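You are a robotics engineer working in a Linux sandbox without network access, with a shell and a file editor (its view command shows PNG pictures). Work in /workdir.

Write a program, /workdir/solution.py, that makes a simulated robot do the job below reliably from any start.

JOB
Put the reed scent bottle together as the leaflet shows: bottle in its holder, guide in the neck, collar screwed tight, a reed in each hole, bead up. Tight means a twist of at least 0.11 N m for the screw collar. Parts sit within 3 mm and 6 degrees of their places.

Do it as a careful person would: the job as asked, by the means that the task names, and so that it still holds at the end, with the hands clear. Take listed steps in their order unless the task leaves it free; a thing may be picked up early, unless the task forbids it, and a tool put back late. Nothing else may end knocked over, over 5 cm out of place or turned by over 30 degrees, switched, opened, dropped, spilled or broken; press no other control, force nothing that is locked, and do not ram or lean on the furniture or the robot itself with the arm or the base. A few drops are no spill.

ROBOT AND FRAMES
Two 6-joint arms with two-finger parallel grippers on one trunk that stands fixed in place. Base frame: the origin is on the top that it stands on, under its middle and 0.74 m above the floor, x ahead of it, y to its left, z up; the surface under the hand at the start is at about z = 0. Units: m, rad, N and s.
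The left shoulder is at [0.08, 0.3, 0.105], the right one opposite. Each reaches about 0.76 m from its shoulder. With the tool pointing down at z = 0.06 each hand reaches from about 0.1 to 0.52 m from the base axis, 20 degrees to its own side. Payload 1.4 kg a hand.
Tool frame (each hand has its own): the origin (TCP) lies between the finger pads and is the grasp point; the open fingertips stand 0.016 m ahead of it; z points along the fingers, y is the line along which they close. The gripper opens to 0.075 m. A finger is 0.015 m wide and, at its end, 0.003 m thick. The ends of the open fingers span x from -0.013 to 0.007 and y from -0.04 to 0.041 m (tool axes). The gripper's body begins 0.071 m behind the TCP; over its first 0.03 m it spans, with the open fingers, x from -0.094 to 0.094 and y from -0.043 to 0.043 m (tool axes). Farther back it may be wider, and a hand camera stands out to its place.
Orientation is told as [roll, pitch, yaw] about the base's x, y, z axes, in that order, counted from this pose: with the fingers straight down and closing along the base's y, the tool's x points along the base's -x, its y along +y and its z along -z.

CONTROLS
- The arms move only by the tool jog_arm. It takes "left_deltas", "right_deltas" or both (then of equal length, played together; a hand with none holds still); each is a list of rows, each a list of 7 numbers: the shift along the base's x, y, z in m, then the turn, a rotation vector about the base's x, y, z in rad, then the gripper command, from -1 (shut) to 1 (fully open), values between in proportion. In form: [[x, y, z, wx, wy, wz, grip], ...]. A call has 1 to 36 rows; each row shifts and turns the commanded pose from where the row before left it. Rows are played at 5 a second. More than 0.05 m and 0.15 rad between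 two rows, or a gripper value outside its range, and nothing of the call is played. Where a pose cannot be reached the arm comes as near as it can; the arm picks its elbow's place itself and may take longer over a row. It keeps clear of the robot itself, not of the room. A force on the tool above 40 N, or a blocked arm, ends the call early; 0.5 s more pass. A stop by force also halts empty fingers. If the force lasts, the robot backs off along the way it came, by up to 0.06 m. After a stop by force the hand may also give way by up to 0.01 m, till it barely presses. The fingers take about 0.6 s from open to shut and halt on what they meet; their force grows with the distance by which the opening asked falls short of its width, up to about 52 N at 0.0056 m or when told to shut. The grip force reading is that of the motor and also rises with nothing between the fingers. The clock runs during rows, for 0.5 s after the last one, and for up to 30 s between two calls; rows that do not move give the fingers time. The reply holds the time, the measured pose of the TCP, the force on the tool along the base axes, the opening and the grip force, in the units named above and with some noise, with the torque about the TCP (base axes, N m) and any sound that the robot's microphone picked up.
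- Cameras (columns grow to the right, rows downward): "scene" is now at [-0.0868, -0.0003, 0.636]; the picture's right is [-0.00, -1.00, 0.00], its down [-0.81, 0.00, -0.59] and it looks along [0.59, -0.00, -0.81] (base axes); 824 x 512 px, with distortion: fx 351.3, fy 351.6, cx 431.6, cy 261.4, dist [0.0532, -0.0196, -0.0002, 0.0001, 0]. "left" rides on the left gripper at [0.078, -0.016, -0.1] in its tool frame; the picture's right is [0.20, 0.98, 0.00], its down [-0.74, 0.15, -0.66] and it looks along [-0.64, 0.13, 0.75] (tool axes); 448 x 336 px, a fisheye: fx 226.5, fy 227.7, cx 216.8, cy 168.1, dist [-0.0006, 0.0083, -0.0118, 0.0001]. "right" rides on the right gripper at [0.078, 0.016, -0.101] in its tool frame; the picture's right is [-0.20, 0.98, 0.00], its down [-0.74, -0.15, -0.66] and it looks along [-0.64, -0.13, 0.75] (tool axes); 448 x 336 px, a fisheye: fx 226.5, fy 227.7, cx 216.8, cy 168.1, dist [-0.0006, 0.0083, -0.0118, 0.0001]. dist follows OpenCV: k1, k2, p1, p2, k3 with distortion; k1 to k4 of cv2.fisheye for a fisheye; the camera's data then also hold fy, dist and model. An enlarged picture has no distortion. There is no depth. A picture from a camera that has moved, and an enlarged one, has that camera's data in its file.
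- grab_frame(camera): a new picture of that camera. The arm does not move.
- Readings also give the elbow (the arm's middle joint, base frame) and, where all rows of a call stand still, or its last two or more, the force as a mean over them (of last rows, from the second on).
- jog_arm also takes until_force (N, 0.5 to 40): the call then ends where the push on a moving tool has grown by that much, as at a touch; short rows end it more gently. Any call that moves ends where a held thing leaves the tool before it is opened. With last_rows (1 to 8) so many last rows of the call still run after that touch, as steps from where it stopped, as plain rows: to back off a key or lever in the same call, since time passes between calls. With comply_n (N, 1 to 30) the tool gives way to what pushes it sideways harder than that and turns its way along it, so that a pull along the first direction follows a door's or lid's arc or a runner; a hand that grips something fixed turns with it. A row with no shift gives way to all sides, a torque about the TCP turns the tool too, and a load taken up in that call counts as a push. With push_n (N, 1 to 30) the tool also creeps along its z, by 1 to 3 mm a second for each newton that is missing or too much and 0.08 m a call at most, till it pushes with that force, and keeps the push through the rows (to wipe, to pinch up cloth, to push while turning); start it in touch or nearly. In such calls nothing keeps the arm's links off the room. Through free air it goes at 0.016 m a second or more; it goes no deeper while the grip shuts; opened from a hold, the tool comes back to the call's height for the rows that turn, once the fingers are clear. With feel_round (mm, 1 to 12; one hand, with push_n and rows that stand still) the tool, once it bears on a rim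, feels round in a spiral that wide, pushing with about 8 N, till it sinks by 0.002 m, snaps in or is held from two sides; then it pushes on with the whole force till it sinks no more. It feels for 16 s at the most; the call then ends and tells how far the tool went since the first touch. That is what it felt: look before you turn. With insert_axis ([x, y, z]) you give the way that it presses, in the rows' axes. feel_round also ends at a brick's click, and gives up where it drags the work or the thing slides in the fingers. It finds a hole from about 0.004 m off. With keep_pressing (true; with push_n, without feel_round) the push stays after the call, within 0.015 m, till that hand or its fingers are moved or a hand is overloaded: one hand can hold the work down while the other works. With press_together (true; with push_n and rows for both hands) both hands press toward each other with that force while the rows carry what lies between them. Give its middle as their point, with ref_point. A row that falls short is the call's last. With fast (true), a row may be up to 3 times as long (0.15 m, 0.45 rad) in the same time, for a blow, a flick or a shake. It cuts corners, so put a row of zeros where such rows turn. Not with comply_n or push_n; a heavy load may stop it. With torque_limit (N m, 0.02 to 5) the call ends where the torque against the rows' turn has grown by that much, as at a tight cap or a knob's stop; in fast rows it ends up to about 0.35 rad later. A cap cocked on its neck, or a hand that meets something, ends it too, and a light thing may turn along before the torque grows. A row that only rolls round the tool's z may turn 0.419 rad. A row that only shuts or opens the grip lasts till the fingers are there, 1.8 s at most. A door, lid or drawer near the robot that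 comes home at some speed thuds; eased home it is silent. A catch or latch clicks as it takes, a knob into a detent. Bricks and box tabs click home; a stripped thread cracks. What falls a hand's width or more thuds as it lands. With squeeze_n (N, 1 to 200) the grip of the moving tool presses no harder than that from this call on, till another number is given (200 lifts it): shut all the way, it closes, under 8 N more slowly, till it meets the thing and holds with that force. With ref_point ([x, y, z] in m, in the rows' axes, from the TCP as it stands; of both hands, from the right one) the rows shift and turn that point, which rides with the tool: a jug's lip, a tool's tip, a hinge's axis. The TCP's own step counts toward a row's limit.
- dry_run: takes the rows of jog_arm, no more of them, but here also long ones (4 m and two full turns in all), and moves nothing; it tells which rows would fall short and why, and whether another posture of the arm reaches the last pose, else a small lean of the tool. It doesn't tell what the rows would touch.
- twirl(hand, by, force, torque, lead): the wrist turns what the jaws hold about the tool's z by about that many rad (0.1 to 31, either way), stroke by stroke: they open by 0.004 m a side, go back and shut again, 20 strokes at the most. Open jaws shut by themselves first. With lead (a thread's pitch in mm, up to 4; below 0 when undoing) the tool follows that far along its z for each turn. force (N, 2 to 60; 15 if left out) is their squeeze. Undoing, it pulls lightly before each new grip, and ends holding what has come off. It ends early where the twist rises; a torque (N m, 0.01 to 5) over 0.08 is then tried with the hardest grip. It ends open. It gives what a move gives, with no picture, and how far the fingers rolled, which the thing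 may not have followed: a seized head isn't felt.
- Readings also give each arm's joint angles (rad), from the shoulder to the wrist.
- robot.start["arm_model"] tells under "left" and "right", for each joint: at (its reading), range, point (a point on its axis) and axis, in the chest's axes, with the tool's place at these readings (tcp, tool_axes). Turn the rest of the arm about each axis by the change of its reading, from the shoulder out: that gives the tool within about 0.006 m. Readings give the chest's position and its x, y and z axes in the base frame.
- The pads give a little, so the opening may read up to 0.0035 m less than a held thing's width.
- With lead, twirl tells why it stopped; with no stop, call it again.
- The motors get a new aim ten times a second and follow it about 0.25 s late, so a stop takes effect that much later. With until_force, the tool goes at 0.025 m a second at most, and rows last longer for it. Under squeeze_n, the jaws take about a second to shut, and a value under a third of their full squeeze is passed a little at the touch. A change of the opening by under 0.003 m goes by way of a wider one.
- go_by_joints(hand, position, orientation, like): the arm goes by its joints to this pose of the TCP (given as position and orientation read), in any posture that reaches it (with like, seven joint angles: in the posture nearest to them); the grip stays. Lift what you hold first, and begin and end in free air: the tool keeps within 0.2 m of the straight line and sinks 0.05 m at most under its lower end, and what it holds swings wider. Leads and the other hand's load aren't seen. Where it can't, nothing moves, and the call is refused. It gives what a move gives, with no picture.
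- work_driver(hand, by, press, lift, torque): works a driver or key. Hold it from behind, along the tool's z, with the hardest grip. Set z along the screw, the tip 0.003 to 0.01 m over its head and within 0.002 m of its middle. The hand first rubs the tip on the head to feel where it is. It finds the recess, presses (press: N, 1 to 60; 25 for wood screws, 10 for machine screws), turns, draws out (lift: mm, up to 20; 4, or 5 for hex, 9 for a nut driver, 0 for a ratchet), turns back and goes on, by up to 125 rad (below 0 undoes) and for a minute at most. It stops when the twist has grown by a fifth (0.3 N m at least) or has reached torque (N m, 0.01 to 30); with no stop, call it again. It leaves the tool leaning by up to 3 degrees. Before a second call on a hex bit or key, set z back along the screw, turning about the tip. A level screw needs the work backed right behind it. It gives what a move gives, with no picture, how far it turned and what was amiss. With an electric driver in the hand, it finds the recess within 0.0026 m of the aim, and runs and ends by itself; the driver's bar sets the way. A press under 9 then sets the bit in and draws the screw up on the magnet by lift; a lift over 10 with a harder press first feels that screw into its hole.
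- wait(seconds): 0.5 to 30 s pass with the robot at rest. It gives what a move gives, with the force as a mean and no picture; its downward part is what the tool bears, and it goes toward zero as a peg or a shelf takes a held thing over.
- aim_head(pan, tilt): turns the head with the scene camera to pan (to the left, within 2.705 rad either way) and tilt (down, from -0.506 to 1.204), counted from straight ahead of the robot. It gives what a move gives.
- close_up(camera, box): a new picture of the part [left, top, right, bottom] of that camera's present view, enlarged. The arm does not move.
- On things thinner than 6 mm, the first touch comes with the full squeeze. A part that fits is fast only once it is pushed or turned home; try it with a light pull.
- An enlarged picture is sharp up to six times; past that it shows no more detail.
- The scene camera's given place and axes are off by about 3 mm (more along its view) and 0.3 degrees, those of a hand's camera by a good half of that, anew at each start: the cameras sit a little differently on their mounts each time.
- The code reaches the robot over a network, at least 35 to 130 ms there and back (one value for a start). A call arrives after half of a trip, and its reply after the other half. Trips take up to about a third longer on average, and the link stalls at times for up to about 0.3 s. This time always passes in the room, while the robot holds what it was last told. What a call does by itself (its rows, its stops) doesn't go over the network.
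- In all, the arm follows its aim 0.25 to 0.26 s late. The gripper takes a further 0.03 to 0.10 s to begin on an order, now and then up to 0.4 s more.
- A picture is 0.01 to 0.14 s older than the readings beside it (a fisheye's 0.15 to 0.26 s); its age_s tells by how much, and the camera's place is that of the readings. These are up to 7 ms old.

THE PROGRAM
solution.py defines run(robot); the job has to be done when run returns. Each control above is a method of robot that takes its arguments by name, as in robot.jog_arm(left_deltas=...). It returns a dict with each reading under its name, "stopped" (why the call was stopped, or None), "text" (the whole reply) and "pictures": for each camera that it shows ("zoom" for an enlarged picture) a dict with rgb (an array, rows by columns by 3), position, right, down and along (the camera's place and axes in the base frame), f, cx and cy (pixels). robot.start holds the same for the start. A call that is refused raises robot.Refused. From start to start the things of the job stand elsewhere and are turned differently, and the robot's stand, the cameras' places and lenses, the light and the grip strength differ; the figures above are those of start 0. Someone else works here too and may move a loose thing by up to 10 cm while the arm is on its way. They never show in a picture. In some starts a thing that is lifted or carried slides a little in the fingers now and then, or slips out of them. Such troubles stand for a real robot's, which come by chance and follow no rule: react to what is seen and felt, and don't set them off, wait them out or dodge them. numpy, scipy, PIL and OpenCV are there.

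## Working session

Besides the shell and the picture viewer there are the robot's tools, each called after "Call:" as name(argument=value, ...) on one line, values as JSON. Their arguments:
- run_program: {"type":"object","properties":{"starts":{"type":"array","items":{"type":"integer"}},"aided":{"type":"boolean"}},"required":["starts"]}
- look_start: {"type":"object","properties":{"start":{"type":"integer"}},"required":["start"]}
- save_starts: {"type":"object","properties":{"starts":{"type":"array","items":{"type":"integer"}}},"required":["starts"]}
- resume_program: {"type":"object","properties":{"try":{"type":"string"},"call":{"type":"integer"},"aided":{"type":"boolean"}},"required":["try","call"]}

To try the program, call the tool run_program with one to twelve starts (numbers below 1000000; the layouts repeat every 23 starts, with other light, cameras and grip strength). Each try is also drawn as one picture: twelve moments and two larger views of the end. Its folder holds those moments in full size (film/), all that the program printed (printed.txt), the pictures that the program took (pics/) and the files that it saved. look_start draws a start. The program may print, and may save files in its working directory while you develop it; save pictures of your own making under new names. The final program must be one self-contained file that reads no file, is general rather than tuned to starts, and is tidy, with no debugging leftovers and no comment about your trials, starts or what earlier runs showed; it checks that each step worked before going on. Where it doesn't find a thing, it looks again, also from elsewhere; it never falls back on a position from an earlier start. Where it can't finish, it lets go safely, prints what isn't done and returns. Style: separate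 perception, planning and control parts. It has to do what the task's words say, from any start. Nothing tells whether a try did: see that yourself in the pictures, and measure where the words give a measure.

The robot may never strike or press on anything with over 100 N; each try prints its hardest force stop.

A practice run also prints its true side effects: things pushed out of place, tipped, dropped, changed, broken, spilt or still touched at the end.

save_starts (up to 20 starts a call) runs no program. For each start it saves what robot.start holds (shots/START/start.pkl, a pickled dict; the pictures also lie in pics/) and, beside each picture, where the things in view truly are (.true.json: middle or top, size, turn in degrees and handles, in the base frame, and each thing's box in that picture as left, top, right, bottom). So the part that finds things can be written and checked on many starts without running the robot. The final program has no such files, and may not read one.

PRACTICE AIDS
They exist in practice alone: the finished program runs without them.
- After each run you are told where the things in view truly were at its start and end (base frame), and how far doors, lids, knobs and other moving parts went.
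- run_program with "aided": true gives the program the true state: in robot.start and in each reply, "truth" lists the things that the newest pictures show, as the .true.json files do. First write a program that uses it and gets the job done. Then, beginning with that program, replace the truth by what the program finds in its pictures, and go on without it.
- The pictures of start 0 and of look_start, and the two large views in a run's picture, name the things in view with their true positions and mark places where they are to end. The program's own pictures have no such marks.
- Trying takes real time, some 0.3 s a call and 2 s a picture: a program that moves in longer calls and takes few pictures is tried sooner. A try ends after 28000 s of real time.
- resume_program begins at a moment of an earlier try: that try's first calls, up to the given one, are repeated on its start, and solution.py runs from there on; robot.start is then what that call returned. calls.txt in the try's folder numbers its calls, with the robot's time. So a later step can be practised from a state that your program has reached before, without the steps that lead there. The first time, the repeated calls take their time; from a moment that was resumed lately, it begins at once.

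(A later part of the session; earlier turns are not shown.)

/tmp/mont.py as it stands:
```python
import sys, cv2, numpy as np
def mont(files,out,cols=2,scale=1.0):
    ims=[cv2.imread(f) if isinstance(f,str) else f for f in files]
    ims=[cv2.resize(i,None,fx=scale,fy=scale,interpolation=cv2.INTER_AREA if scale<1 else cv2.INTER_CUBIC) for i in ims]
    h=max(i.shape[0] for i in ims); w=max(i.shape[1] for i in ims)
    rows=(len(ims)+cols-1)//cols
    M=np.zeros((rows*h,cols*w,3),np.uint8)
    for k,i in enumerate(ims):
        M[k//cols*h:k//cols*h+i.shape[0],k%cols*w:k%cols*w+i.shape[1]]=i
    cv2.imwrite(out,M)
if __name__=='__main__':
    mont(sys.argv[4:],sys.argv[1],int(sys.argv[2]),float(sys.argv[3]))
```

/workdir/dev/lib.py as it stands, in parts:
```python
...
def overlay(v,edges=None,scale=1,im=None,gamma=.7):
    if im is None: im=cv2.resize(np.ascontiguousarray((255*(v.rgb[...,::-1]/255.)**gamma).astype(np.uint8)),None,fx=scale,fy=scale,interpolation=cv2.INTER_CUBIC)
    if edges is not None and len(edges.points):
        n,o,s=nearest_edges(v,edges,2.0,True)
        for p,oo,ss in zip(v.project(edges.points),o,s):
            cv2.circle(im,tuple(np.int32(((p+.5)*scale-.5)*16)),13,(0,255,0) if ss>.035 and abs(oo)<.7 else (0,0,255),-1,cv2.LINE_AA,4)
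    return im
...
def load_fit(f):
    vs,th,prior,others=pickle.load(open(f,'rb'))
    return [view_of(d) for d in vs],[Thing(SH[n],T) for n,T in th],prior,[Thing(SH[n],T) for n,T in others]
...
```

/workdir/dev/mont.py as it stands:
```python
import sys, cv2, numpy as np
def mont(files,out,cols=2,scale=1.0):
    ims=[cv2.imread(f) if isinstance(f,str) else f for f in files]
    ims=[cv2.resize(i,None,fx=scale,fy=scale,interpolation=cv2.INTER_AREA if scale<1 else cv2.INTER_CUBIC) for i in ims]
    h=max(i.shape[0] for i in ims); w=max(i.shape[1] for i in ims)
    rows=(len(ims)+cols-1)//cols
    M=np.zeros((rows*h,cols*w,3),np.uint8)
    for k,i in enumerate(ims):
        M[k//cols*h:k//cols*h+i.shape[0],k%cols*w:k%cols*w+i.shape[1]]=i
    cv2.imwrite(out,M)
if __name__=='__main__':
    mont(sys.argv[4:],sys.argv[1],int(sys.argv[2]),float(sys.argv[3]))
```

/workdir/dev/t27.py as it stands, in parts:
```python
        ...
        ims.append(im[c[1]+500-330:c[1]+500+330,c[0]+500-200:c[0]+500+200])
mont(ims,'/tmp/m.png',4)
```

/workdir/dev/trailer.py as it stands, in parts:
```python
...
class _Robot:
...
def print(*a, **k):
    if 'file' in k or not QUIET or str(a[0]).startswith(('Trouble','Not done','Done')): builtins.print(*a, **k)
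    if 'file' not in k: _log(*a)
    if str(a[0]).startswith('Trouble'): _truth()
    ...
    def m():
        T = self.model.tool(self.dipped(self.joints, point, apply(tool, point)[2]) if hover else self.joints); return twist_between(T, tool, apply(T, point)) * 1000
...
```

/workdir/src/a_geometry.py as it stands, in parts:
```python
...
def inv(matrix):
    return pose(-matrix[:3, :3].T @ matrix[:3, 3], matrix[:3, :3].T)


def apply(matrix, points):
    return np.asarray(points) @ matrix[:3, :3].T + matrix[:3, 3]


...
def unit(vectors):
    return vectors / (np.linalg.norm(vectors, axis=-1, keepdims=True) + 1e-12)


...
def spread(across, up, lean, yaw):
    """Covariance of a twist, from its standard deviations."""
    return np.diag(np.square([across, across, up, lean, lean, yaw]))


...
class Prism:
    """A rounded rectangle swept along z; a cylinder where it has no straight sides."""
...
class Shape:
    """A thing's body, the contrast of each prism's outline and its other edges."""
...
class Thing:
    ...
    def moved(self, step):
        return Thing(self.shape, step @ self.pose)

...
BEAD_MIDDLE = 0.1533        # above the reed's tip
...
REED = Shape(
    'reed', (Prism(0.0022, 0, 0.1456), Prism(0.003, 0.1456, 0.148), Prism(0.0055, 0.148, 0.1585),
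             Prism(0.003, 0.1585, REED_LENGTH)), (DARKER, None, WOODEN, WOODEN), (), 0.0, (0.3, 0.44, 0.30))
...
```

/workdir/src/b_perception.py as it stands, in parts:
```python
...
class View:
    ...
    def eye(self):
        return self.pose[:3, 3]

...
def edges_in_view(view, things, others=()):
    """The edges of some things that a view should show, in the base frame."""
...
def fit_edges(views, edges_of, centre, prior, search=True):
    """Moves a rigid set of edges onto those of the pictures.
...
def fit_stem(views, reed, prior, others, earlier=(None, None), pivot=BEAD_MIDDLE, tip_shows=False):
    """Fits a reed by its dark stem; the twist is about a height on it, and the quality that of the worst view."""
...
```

```bash
cd /workdir/dev; cat > t31.py <<'EOF'
from lib import *
ims=[]
for f in sorted(glob.glob('../runs/021_*/dbg/*stem_take_reed.pkl')):
    views,(reed,),prior,others=load_fit(f); prior=spread(.003,.001,.02,.02)
    a=fit_stem(views,reed,prior,others); r=Thing(REED,a.moved(reed.pose)) if a.quality>.5 else reed
    head=Thing(Shape('bead',REED.prisms[2:],REED.outlines[2:]),r.pose)
    def edges_of(v,step):
        e=edges_in_view(v,[r.moved(step)],others); return e[apply(inv(step@r.pose),e.points)[:,2]>.1]
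    b=fit_edges(views,edges_of,apply(r.pose,BEAD_MIDDLE*Z),a.covariance if a.quality>.5 else prior)
    v=views[0]; way=unit((r.position-v.eye)*[1,1,0]); F=np.c_[way,np.cross(Z,way),Z]
    print(f.split('/')[2][4:],f.split('/')[-1][:3],'stem %.2f'%a.quality,F.T@a.twist[:3]*1000,'bead %.2f %d'%(b.quality,b.found),F.T@b.twist[:3]*1000)
    if a.quality<.8 or b.quality<.6 or np.linalg.norm(b.twist[:3])>.003: ims.append(overlay(v,edges_of(v,b.moved(np.eye(4))),.8))
mont(ims[:15],'/tmp/m.png',5)
EOF
python3 t31.py
```

```text
start1 081 stem 1.00 [0.02 0.53 0.  ] bead 0.97 87 [ 3.18 -0.15  0.26]
start1 098 stem 1.00 [0.04 1.1  0.  ] bead 1.00 91 [ 2.61 -0.08 -0.19]
start1 120 stem 1.00 [0.03 0.64 0.  ] bead 0.99 89 [ 2.66  0.03 -0.1 ]
start1 151 stem 1.00 [0.02 0.68 0.  ] bead 0.57 52 [ 2.23 -0.29  0.64]
start1 167 stem 1.00 [0.01 0.3  0.  ] bead 0.97 87 [ 4.34 -0.28  0.77]
start10 091 stem 1.00 [0.09 2.8  0.  ] bead 0.98 90 [5.28 0.14 0.5 ]
start10 114 stem 0.00 [0. 0. 0.] bead 0.97 38 [ 1.18 -0.61  0.13]
start10 118 stem 1.00 [-0.    0.44 -0.  ] bead 0.96 87 [ 2.17  0.21 -0.23]
start14 085 stem 1.00 [0.02 0.74 0.  ] bead 0.99 89 [ 4.63 -0.09  1.29]
start14 105 stem 1.00 [0.01 0.34 0.  ] bead 0.97 88 [ 4.84 -0.38  0.79]
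start14 121 stem 1.00 [0.04 1.04 0.  ] bead 0.96 86 [ 3.41 -0.18  0.4 ]
start14 140 stem 1.00 [0.   0.15 0.  ] bead 0.81 74 [3.34 0.02 0.88]
start14 159 stem 1.00 [0. 0. 0.] bead 0.99 89 [ 5.2  -0.02  1.32]
start16 084 stem 1.00 [-0.01 -0.85 -0.  ] bead 0.97 88 [ 1.64  0.06 -0.34]
start16 142 stem 1.00 [0.01 0.44 0.  ] bead 0.90 82 [ 1.36  0.27 -0.57]
start16 158 stem 1.00 [0.   0.15 0.  ] bead 0.91 82 [ 1.88  0.12 -0.34]
start16 180 stem 1.00 [ 0.01 -0.3   0.  ] bead 0.97 88 [1.98 0.07 0.26]
start16 199 stem 1.00 [0.   0.15 0.  ] bead 0.90 82 [ 2.88 -0.14  0.32]
start20 085 stem 1.00 [0.08 2.08 0.  ] bead 0.97 87 [2.82 0.14 0.76]
start20 102 stem 1.00 [0.09 2.22 0.  ] bead 0.99 89 [2.61 0.16 0.68]
start20 118 stem 1.00 [0.13 2.66 0.01] bead 0.97 88 [2.76 0.2  0.92]
start20 143 stem 1.00 [-0.   -0.15 -0.  ] bead 0.55 50 [-1.8   0.27  0.95]
start20 147 stem 1.00 [0.   0.15 0.  ] bead 0.84 76 [1.1  0.31 0.55]
start20 151 stem 1.00 [0.   0.19 0.  ] bead 0.82 74 [1.49 0.14 0.35]
start20 155 stem 1.00 [-0.01 -0.3  -0.  ] bead 0.54 49 [-2.45  0.34  0.95]
start20 159 stem 1.00 [-0.01 -0.44 -0.  ] bead 0.85 77 [0.36 0.33 0.65]
start22 093 stem 0.75 [-0.01 -4.11 -0.01] bead 0.73 66 [-2.96  0.89 -2.94]
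start22 113 stem 0.31 [ 0.12 -2.93  0.01] bead 0.57 52 [-2.32 -3.31 -1.35]
start22 117 stem 0.45 [ 0.09 -2.36  0.01] bead 0.55 50 [-2.57 -2.16 -1.05]
start22 134 stem 0.85 [ 0.46 -7.08 -0.01] bead 0.50 45 [-4.32  2.27 -2.  ]
start22 166 stem 1.00 [ 0.33 -3.56  0.01] bead 0.44 40 [-1.05 -0.03 -1.37]
start22 185 stem 0.97 [ 0.08 -1.73  0.  ] bead 0.96 88 [ 3.28  0.25 -0.27]
start4 085 stem 1.00 [0.   0.24 0.  ] bead 0.93 86 [ 0.93 -0.1  -0.15]
start8 100 stem 1.00 [0.02 0.83 0.  ] bead 0.93 85 [ 2.07 -0.08 -0.16]
start8 123 stem 1.00 [0.   0.04 0.  ] bead 0.99 89 [ 1.71  0.01 -1.21]
start8 139 stem 1.00 [-0.01 -1.87 -0.  ] bead 0.89 80 [ 2.72 -0.07 -0.45]
start8 171 stem 1.00 [-0.03 -1.04 -0.  ] bead 0.82 75 [ 1.63  0.36 -0.62]
start9 117 stem 0.97 [-0.01  0.44 -0.  ] bead 0.44 40 [0.58 0.06 1.39]
start9 150 stem 0.86 [-0.01  0.44 -0.  ] bead 0.77 69 [2.41 0.94 0.69]
start9 182 stem 1.00 [-0.01  0.74 -0.  ] bead 0.88 80 [3.76 0.36 0.74]
start9 217 stem 0.92 [-0.01  0.44 -0.  ] bead 0.78 71 [3.1  0.66 0.83]
start9 233 stem 1.00 [-0.01  1.04 -0.  ] bead 0.98 89 [3.59 0.07 0.75]
```

View /tmp/m.png

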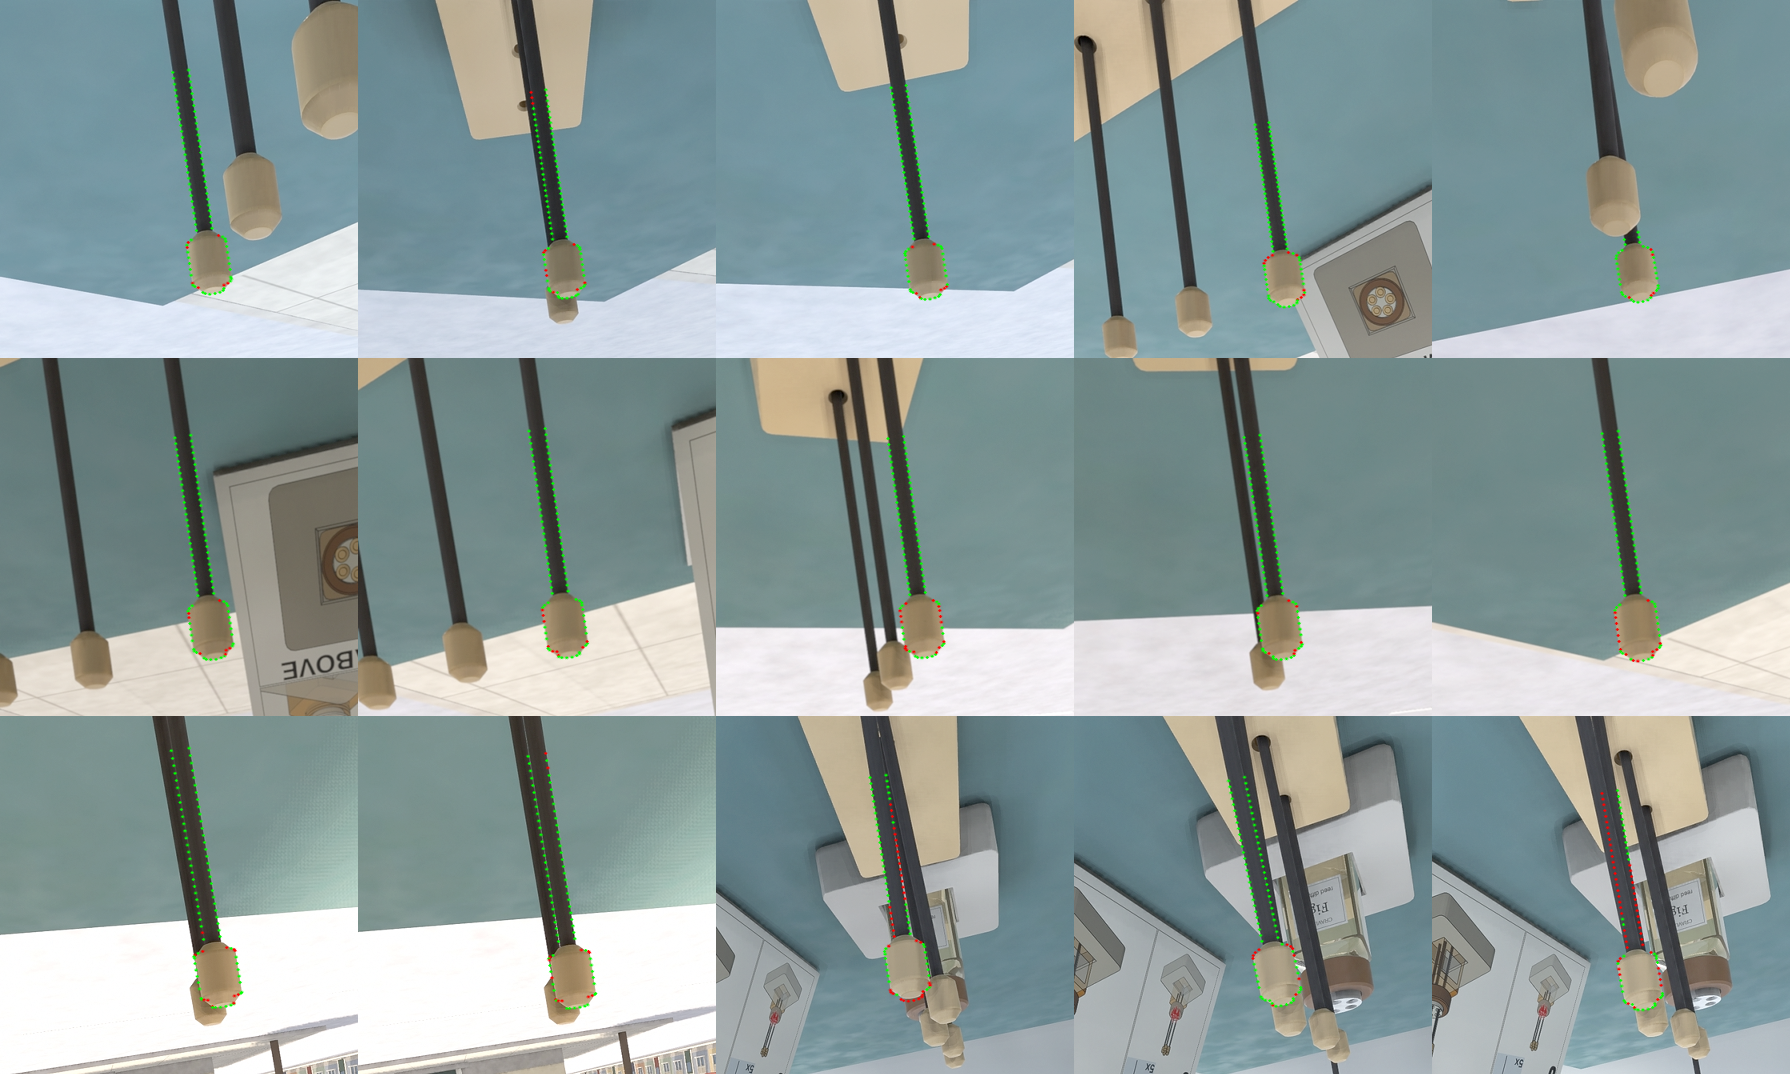

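```bash
cd /workdir/dev; cat > t32.py <<'EOF'
from lib import *
D=[load_fit(f) for f in sorted(glob.glob('../runs/021_*/dbg/*stem_take_reed.pkl')) if 'start22' not in f][::2]
for rs,rb,z0,z1,top in [(.0022,.0055,.148,.1585,.161),(.0022,.0054,.1485,.158,.161),(.0022,.0053,.1485,.158,.161),(.0022,.0053,.1485,.158,.1607),(.00215,.0053,.1485,.158,.1607)]:
  S=Shape('reed',(Prism(rs,.1,.1456),Prism(.003,.1456,z0),Prism(rb,z0,z1),Prism(.003,z1,top)),REED.outlines); out=[]
  for views,(reed,),prior,others in D:
    prior=spread(.003,.001,.02,.02)
    a=fit_stem(views,reed,prior,others); r=Thing(S,a.moved(reed.pose))
    b=fit_edges(views,lambda v,step:edges_in_view(v,[r.moved(step)],others),apply(r.pose,BEAD_MIDDLE*Z),a.covariance if a.quality>.5 else prior)
    v=views[0]; way=unit((r.position-v.eye)*[1,1,0]); out.append([b.twist[:3]@way*1000,b.twist[2]*1000,b.quality])
  print(rs,rb,z0,z1,top,np.median(out,0),np.std(out,0))
EOF
python3 t32.py
```

```text
0.0022 0.0055 0.148 0.1585 0.161 [2.25 0.57 0.93] [2.08 0.7  0.14]
0.0022 0.0054 0.1485 0.158 0.161 [0.3  0.92 0.89] [1.89 0.64 0.12]
0.0022 0.0053 0.1485 0.158 0.161 [-0.41  0.87  0.86] [2.23 0.52 0.11]
0.0022 0.0053 0.1485 0.158 0.1607 [0.14 1.   0.87] [2.21 0.6  0.12]
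0.00215 0.0053 0.1485 0.158 0.1607 [-0.03  1.14  0.86] [2.15 0.58 0.07]
```

```bash
cd /workdir; ls -la src dev dev/src_021; wc -l src/* dev/src_021/*; cat src/a_geometry.py
```

```text
dev:
total 308
drwxr-xr-x 4 agent agent  4096 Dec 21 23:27 .
drwxr-xr-x 8 agent agent  4096 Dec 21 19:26 ..
drwxr-xr-x 2 agent agent  4096 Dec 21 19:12 __pycache__
-rw-r--r-- 1 agent agent   318 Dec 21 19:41 build.py
-rw-r--r-- 1 agent agent 14924 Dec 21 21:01 e_job_old.py
-rw-r--r-- 1 agent agent 31036 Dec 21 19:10 err.pkl
-rw-r--r-- 1 agent agent  2357 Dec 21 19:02 kin.py
-rw-r--r-- 1 agent agent  2417 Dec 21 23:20 lib.py
-rw-r--r-- 1 agent agent   671 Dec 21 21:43 m1.py
-rw-r--r-- 1 agent agent  1453 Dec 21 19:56 m2.py
-rw-r--r-- 1 agent agent  1524 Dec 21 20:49 m3.py
-rw-r--r-- 1 agent agent   621 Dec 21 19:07 mont.py
-rwxr-xr-x 1 agent agent   358 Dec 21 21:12 par.sh
-rw-r--r-- 1 agent agent  2000 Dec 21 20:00 shapefit.py
-rw-r--r-- 1 agent agent 67266 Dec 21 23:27 sol.py
drwxr-xr-x 2 agent agent  4096 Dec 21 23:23 src_021
-rw-r--r-- 1 agent agent   461 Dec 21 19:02 t1.py
-rw-r--r-- 1 agent agent   534 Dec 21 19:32 t10.py
-rw-r--r-- 1 agent agent   651 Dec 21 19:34 t11.py
-rw-r--r-- 1 agent agent  2282 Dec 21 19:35 t12.py
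-rw-r--r-- 1 agent agent   706 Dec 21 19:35 t13.py
-rw-r--r-- 1 agent agent   724 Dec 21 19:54 t14.py
-rw-r--r-- 1 agent agent   780 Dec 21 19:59 t15.py
-rw-r--r-- 1 agent agent  1124 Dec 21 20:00 t16.py
-rw-r--r-- 1 agent agent   327 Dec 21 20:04 t17.py
-rw-r--r-- 1 agent agent   355 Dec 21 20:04 t18.py
-rw-r--r-- 1 agent agent  2331 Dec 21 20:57 t19.py
-rw-r--r-- 1 agent agent  1035 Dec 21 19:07 t2.py
-rw-r--r-- 1 agent agent   498 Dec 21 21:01 t20.py
-rw-r--r-- 1 agent agent   986 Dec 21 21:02 t21.py
-rw-r--r-- 1 agent agent  3011 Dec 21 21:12 t22.py
-rw-r--r-- 1 agent agent   869 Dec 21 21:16 t23.py
-rw-r--r-- 1 agent agent   557 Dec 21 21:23 t24.py
-rw-r--r-- 1 agent agent  3090 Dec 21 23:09 t25.py
-rw-r--r-- 1 agent agent  1374 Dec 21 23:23 t26.py
-rw-r--r-- 1 agent agent   983 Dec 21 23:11 t27.py
-rw-r--r-- 1 agent agent   685 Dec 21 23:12 t28.py
-rw-r--r-- 1 agent agent   549 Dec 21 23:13 t29.py
-rw-r--r-- 1 agent agent  2897 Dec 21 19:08 t3.py
-rw-r--r-- 1 agent agent   803 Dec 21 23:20 t30.py
-rw-r--r-- 1 agent agent   965 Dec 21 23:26 t31.py
-rw-r--r-- 1 agent agent   887 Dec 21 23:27 t32.py
-rw-r--r-- 1 agent agent  2391 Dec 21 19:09 t4.py
-rw-r--r-- 1 agent agent  1304 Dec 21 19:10 t5.py
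-rw-r--r-- 1 agent agent   967 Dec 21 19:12 t6.py
-rw-r--r-- 1 agent agent  2482 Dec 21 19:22 t7.py
-rw-r--r-- 1 agent agent   977 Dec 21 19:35 t8.py
-rw-r--r-- 1 agent agent   715 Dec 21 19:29 t9.py
-rw-r--r-- 1 agent agent  6339 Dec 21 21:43 trailer.py
-rw-r--r-- 1 agent agent  3446 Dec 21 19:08 vis0.py

dev/src_021:
total 116
drwxr-xr-x 2 agent agent  4096 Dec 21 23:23 .
drwxr-xr-x 4 agent agent  4096 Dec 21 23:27 ..
-rw-r--r-- 1 agent agent  7519 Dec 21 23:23 a_geometry.py
-rw-r--r-- 1 agent agent 28370 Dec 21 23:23 b_perception.py
-rw-r--r-- 1 agent agent 15850 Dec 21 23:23 c_planning.py
-rw-r--r-- 1 agent agent 10834 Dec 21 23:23 d_control.py
-rw-r--r-- 1 agent agent 41070 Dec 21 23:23 e_job.py

src:
total 80
drwxr-xr-x 2 agent agent  4096 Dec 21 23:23 .
drwxr-xr-x 8 agent agent  4096 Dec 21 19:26 ..
-rw-r--r-- 1 agent agent 11614 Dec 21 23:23 a_geometry.py
-rw-r--r-- 1 agent agent 28968 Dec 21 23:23 b_perception.py
-rw-r--r-- 1 agent agent 15850 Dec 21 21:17 c_planning.py
-rw-r--r-- 1 agent agent 10834 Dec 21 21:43 d_control.py
   327 src/a_geometry.py
   555 src/b_perception.py
   296 src/c_planning.py
   217 src/d_control.py
   234 dev/src_021/a_geometry.py
   542 dev/src_021/b_perception.py
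   296 dev/src_021/c_planning.py
   217 dev/src_021/d_control.py
   798 dev/src_021/e_job.py
  3482 total
"""Puts a reed scent bottle together: bottle, guide, collar, then five reeds.

The arms' readings are a few millimetres and degrees off, so every part is
measured in pictures against a model of its shape, and each picture of a hand
camera also corrects the model of that arm.

Parts of this file: geometry and shapes, perception, planning, control, the job.
Lengths are in metres and angles in radians; poses are 4 x 4 matrices.
"""
import heapq
import itertools
from dataclasses import dataclass, field

import cv2
import numpy as np
from scipy.spatial.distance import cdist
from scipy.spatial.transform import Rotation

# =============================================================================
# Geometry and shapes
# =============================================================================

X, Y, Z = np.eye(3)
DOWN = np.diag([-1.0, 1.0, -1.0])


class Trouble(Exception):
    """A step did not work out; the job may try it again."""


def rot(vector):
    return cv2.Rodrigues(np.asarray(vector, float).reshape(3))[0]


def rotvec(rotation):
    return Rotation.from_matrix(rotation).as_rotvec()


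def pose(position=(0, 0, 0), rotation=np.eye(3)):
    matrix = np.eye(4)
    matrix[:3, :3], matrix[:3, 3] = rotation, position
    return matrix


def upright(position, yaw=0.0):
    return pose(position, rot(yaw * Z))


def inv(matrix):
    return pose(-matrix[:3, :3].T @ matrix[:3, 3], matrix[:3, :3].T)


def apply(matrix, points):
    return np.asarray(points) @ matrix[:3, :3].T + matrix[:3, 3]


def shifted(matrix, shift):
    return pose(shift) @ matrix


def twisted(matrix, twist, centre):
    """The pose turned about a point by twist[3:] and shifted by twist[:3]."""
    turn = rot(twist[3:])
    return pose(centre + twist[:3] - turn @ centre, turn) @ matrix


def twist_between(start, end, centre):
    step = end @ inv(start)
    return np.r_[apply(step, centre) - centre, rotvec(step[:3, :3])]


def unit(vectors):
    return vectors / (np.linalg.norm(vectors, axis=-1, keepdims=True) + 1e-12)


def wrap(angle, period=2 * np.pi):
    return (angle + period / 2) % period - period / 2


def heading(angle):
    return np.array([np.cos(angle), np.sin(angle), 0.0])


def azimuth(vector):
    return np.arctan2(vector[1], vector[0])


def lean_of(matrix):
    return np.arccos(np.clip(matrix[2, 2], -1, 1))


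def lies(matrix):
    return lean_of(matrix) > np.pi / 4


def spread(across, up, lean, yaw):
    """Covariance of a twist, from its standard deviations."""
    return np.diag(np.square([across, across, up, lean, lean, yaw]))


def turned_spread(covariance, rotation):
    both = np.kron(np.eye(2), rotation)
    return both @ covariance @ both.T


@dataclass(frozen=True)
class Prism:
    """A rounded rectangle swept along z; a cylinder where it has no straight sides."""
    radius: float
    bottom: float
    top: float
    half_x: float = 0.0
    half_y: float = 0.0

    def distance(self, points):
        x = np.abs(points[..., 0]) - self.half_x
        y = np.abs(points[..., 1]) - self.half_y
        side = np.hypot(np.maximum(x, 0), np.maximum(y, 0)) - self.radius
        ends = np.maximum(self.bottom - points[..., 2], points[..., 2] - self.top)
        return np.hypot(np.maximum(side, 0), np.maximum(ends, 0)) + np.minimum(np.maximum(side, ends), 0)


# How the inside of an edge differs from its outside, as weights on a view's
# channels: brightness, warmth, yellowness and the faint tint of the glass.
BRIGHTER = (1.0, 0, 0, 0)
DARKER = (-1.0, 0, 0, 0)
WARMER = (0, 2.0, 0, 0)
COOLER = (0, -2.0, 0, 0)
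WOODEN = (0, 1.0, 1.0, 0)
PALE = (0.5, 1.0, 0, 0)
TINTED = (0, 0, 0, 2.0)


@dataclass(frozen=True)
class Ring:
    """A level edge; side tells which part of it shows: 'all', 'near' or 'far'."""
    radius: float
    z: float
    contrast: tuple
    side: str = 'all'
    half_x: float = 0.0
    half_y: float = 0.0
    centre: tuple = (0.0, 0.0)
    sunken: bool = False


@dataclass(frozen=True, eq=False)
class Shape:
    """A thing's body, the contrast of each prism's outline and its other edges."""
    name: str
    prisms: tuple
    outlines: tuple
    rings: tuple = ()
    period: float = 0.0         # turn after which it looks the same; 0 for a round thing
    colour: tuple = (0, 0, 0)   # brightness, warmth and yellowness over the table's

    @property
    def height(self):
        return max(prism.top for prism in self.prisms)

    @property
    def reach(self):
        return max(np.hypot(p.half_x, p.half_y) + p.radius for p in self.prisms)

    def distance(self, points):
        return np.min([prism.distance(points) for prism in self.prisms], axis=0)


@dataclass(eq=False)
class Thing:
    shape: Shape
    pose: np.ndarray = field(repr=False)

    @property
    def position(self):
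        return self.pose[:3, 3]

    @property
    def middle(self):
        return apply(self.pose, self.shape.height / 2 * Z)

    @property
    def yaw(self):
        return azimuth(self.pose[:3, 0])

    @property
    def hull(self):
        return apply(self.pose, hull_points(self.shape))

    def distance(self, points):
        return self.shape.distance(apply(inv(self.pose), points))

    def moved(self, step):
        return Thing(self.shape, step @ self.pose)

    def turned(self, angle):
        """The thing turned about the upright line through its middle."""
        return Thing(self.shape, twisted(self.pose, np.r_[0, 0, 0, angle * Z], self.middle))


def on_table(shape, place, on_side=False):
    """A thing that stands or lies on the table with its middle over a place."""
    if not on_side:
        return Thing(shape, upright(place))
    half_width = max(prism.half_y + prism.radius for prism in shape.prisms)
    return Thing(shape, pose(place + half_width * Z + shape.height / 2 * Y, rot(np.pi / 2 * X)))


def hull_points(shape):
    """Points round a shape's surface."""
    ways = np.array([heading(angle) for angle in np.arange(8) * np.pi / 4])
    return np.vstack([np.sign(ways.round(6)) * [p.half_x, p.half_y, 0] + p.radius * ways + z * Z for p in shape.prisms
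                      for z in np.linspace(p.bottom, p.top, 2 + int((p.top - p.bottom) / 0.03))])


REED_COUNT = 5
REED_PITCH = 0.034          # between the holes of the rack
REED_LENGTH = 0.161
BEAD_MIDDLE = 0.1533        # above the reed's tip
RACK_FLOOR = 0.008
SOCKET_FLOOR = 0.012
BOTTLE_FLOOR = 0.006
GUIDE_FLANGE = (0.0095, 0.012)
HOLES = np.array([0.01045 * heading(k * 2 * np.pi / REED_COUNT) + 0.022 * Z for k in range(REED_COUNT)])
LEAFLET_LEAN = 0.52

HOLDER = Shape(
    'holder', (Prism(0.008, 0.0026, 0.032, 0.052, 0.052),), (PALE,),
    (Ring(0.008, 0.032, BRIGHTER, 'near', 0.052, 0.052),
     Ring(0.003, 0.0302, DARKER, 'all', 0.0226, 0.0226, sunken=True)),
    np.pi / 2, (0.56, 0.31, 0.05))
BOTTLE = Shape(
    'bottle', (Prism(0.005, 0.0006, 0.0678, 0.020, 0.020), Prism(0.004, 0.0678, 0.071, 0.0175, 0.0175),
               Prism(0.0187, 0.071, 0.085), Prism(0.0177, 0.085, 0.088)), (TINTED, None, TINTED, TINTED),
    (), np.pi / 2, (0.08, 0.29, 0.24))
GUIDE = Shape(
    'guide', (Prism(0.0126, 0, 0.002), Prism(0.0146, 0.002, GUIDE_FLANGE[0]), Prism(0.0185, *GUIDE_FLANGE),
              Prism(0.0155, GUIDE_FLANGE[1], 0.022)), (None, None, PALE, None),
    (Ring(0.0155, 0.022, BRIGHTER),)
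    + tuple(Ring(0.00427, 0.022, DARKER, centre=tuple(hole[:2])) for hole in HOLES)
    + tuple(Ring(0.0026, 0.0204, DARKER, 'far', centre=tuple(hole[:2]), sunken=True) for hole in HOLES),
    2 * np.pi / REED_COUNT, (0.55, 0.28, 0.02))
COLLAR = Shape(
    'collar', (Prism(0.02445, 0.001, 0.0174), Prism(0.0229, 0.0174, 0.019)), (WARMER, WARMER),
    (Ring(0.02445, 0.0174, BRIGHTER, 'near'), Ring(0.0162, 0.019, DARKER, 'far'), Ring(0.0162, 0.019, COOLER, 'near')),
    0.0, (-0.25, 0.52, 0.22))
RACK = Shape(
    'rack', (Prism(0.005, 0, 0.044, 0.085, 0.025),), (WOODEN,),
    (Ring(0.005, 0.044, BRIGHTER, 'near', 0.085, 0.025),), np.pi, (0.25, 0.44, 0.30))
REED = Shape(
    'reed', (Prism(0.0022, 0, 0.1456), Prism(0.003, 0.1456, 0.148), Prism(0.0055, 0.148, 0.1585),
             Prism(0.003, 0.1585, REED_LENGTH)), (DARKER, None, WOODEN, WOODEN), (), 0.0, (0.3, 0.44, 0.30))
LEAFLET = Shape('leaflet', (Prism(0.002, 0, 0.303, 0.0, 0.208),), (WARMER,), (), 2 * np.pi, (0.5, 0.31, 0.07))


@dataclass(frozen=True, eq=False)
class Part:
    """How a part is held, and how it goes into its place."""
    shape: Shape
    width: float        # between the fingers
    slimmest: float     # the opening under which it is not held any more
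    opening: float      # of the fingers as they come down round it
    tip_height: float   # of the fingertips over its foot
    reach: float        # from the TCP on to its axis
    squeeze: float
    seat: float         # height of its foot once it is set in place
    rim: float          # how far over its seat the close fit begins
    clear: float        # how far over its seat it is clear of what is there

    def grip(self, tilt):
        """The tool's pose in the frame of the part."""
        height = self.tip_height + (0.016 - self.reach) * np.cos(tilt) + 0.006 * abs(np.sin(tilt))
        return pose(height * Z, rot(-tilt * Y) @ DOWN) @ pose(-self.reach * Z)


NECK_TOP = SOCKET_FLOOR + BOTTLE.height
THREAD_PITCH = 0.003
THREAD_TURN = 4 * np.pi     # from the collar's seat till it is tight
THREAD_DEPTH = THREAD_PITCH * THREAD_TURN / (2 * np.pi)
THE_BOTTLE = Part(BOTTLE, 0.050, 0.045, 0.075, 0.040, 0.004, 45, SOCKET_FLOOR, 0.018, 0.020)
THE_GUIDE = Part(GUIDE, 0.031, 0.026, 0.052, 0.014, 0.0115, 20, NECK_TOP - GUIDE_FLANGE[0], 0.008, 0.0095)
THE_COLLAR = Part(COLLAR, 0.049, 0.044, 0.068, 0.005, 0.0115, 25, NECK_TOP - 0.0055, 0.007, 0.018)
A_REED = Part(REED, 0.011, 0.002, 0.028, 0.1455, 0.008, 8, SOCKET_FLOOR + BOTTLE_FLOOR, 0.0955, 0.0955)
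PARTS = (THE_BOTTLE, THE_GUIDE, THE_COLLAR)


class World:
    """What is known of the things."""

    def __init__(self):
        self.things = {}        # by shape, where each was last seen
        self.assembled = []     # the shapes that are in place
        self.reeds = []         # those still to be fetched
        self.placed = {}        # the reeds in the guide, by the number of their hole

    def __getitem__(self, shape):
        return self.things[shape]

    def others(self, *left_out):
        things = [*self.things.values(), *self.reeds, *self.placed.values()]
        return [thing for thing in things if thing not in left_out and thing.shape not in left_out]

    def note(self, seen):
        """Takes in where a thing is seen; what is in the holder or the guide goes along with it."""
        shape, before = seen.shape, self.things.get(seen.shape)
        if before is not None and (shape is HOLDER or shape is GUIDE and GUIDE in self.assembled):
            seen = Thing(shape, upright([*seen.position[:2], before.position[2]],
                                        before.yaw + wrap(seen.yaw - before.yaw, shape.period)))
            step = seen.pose @ inv(before.pose)
            self.things.update({inner: self[inner].moved(step) for inner in self.assembled if shape is HOLDER})
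            self.placed = {hole: reed.moved(step) for hole, reed in self.placed.items()}
        self.things[shape] = seen

    @property
    def guide_top(self):
        return apply(self[GUIDE].pose, GUIDE.height * Z)

    def hole(self, number):
        return apply(self[GUIDE].pose, HOLES[number])

    def reed_in(self, number):
        return Thing(REED, upright([*self.hole(number)[:2], A_REED.seat]))

    def is_racked(self, reed):
        return self[RACK].distance(apply(reed.pose, 0.015 * Z)) < 0
```

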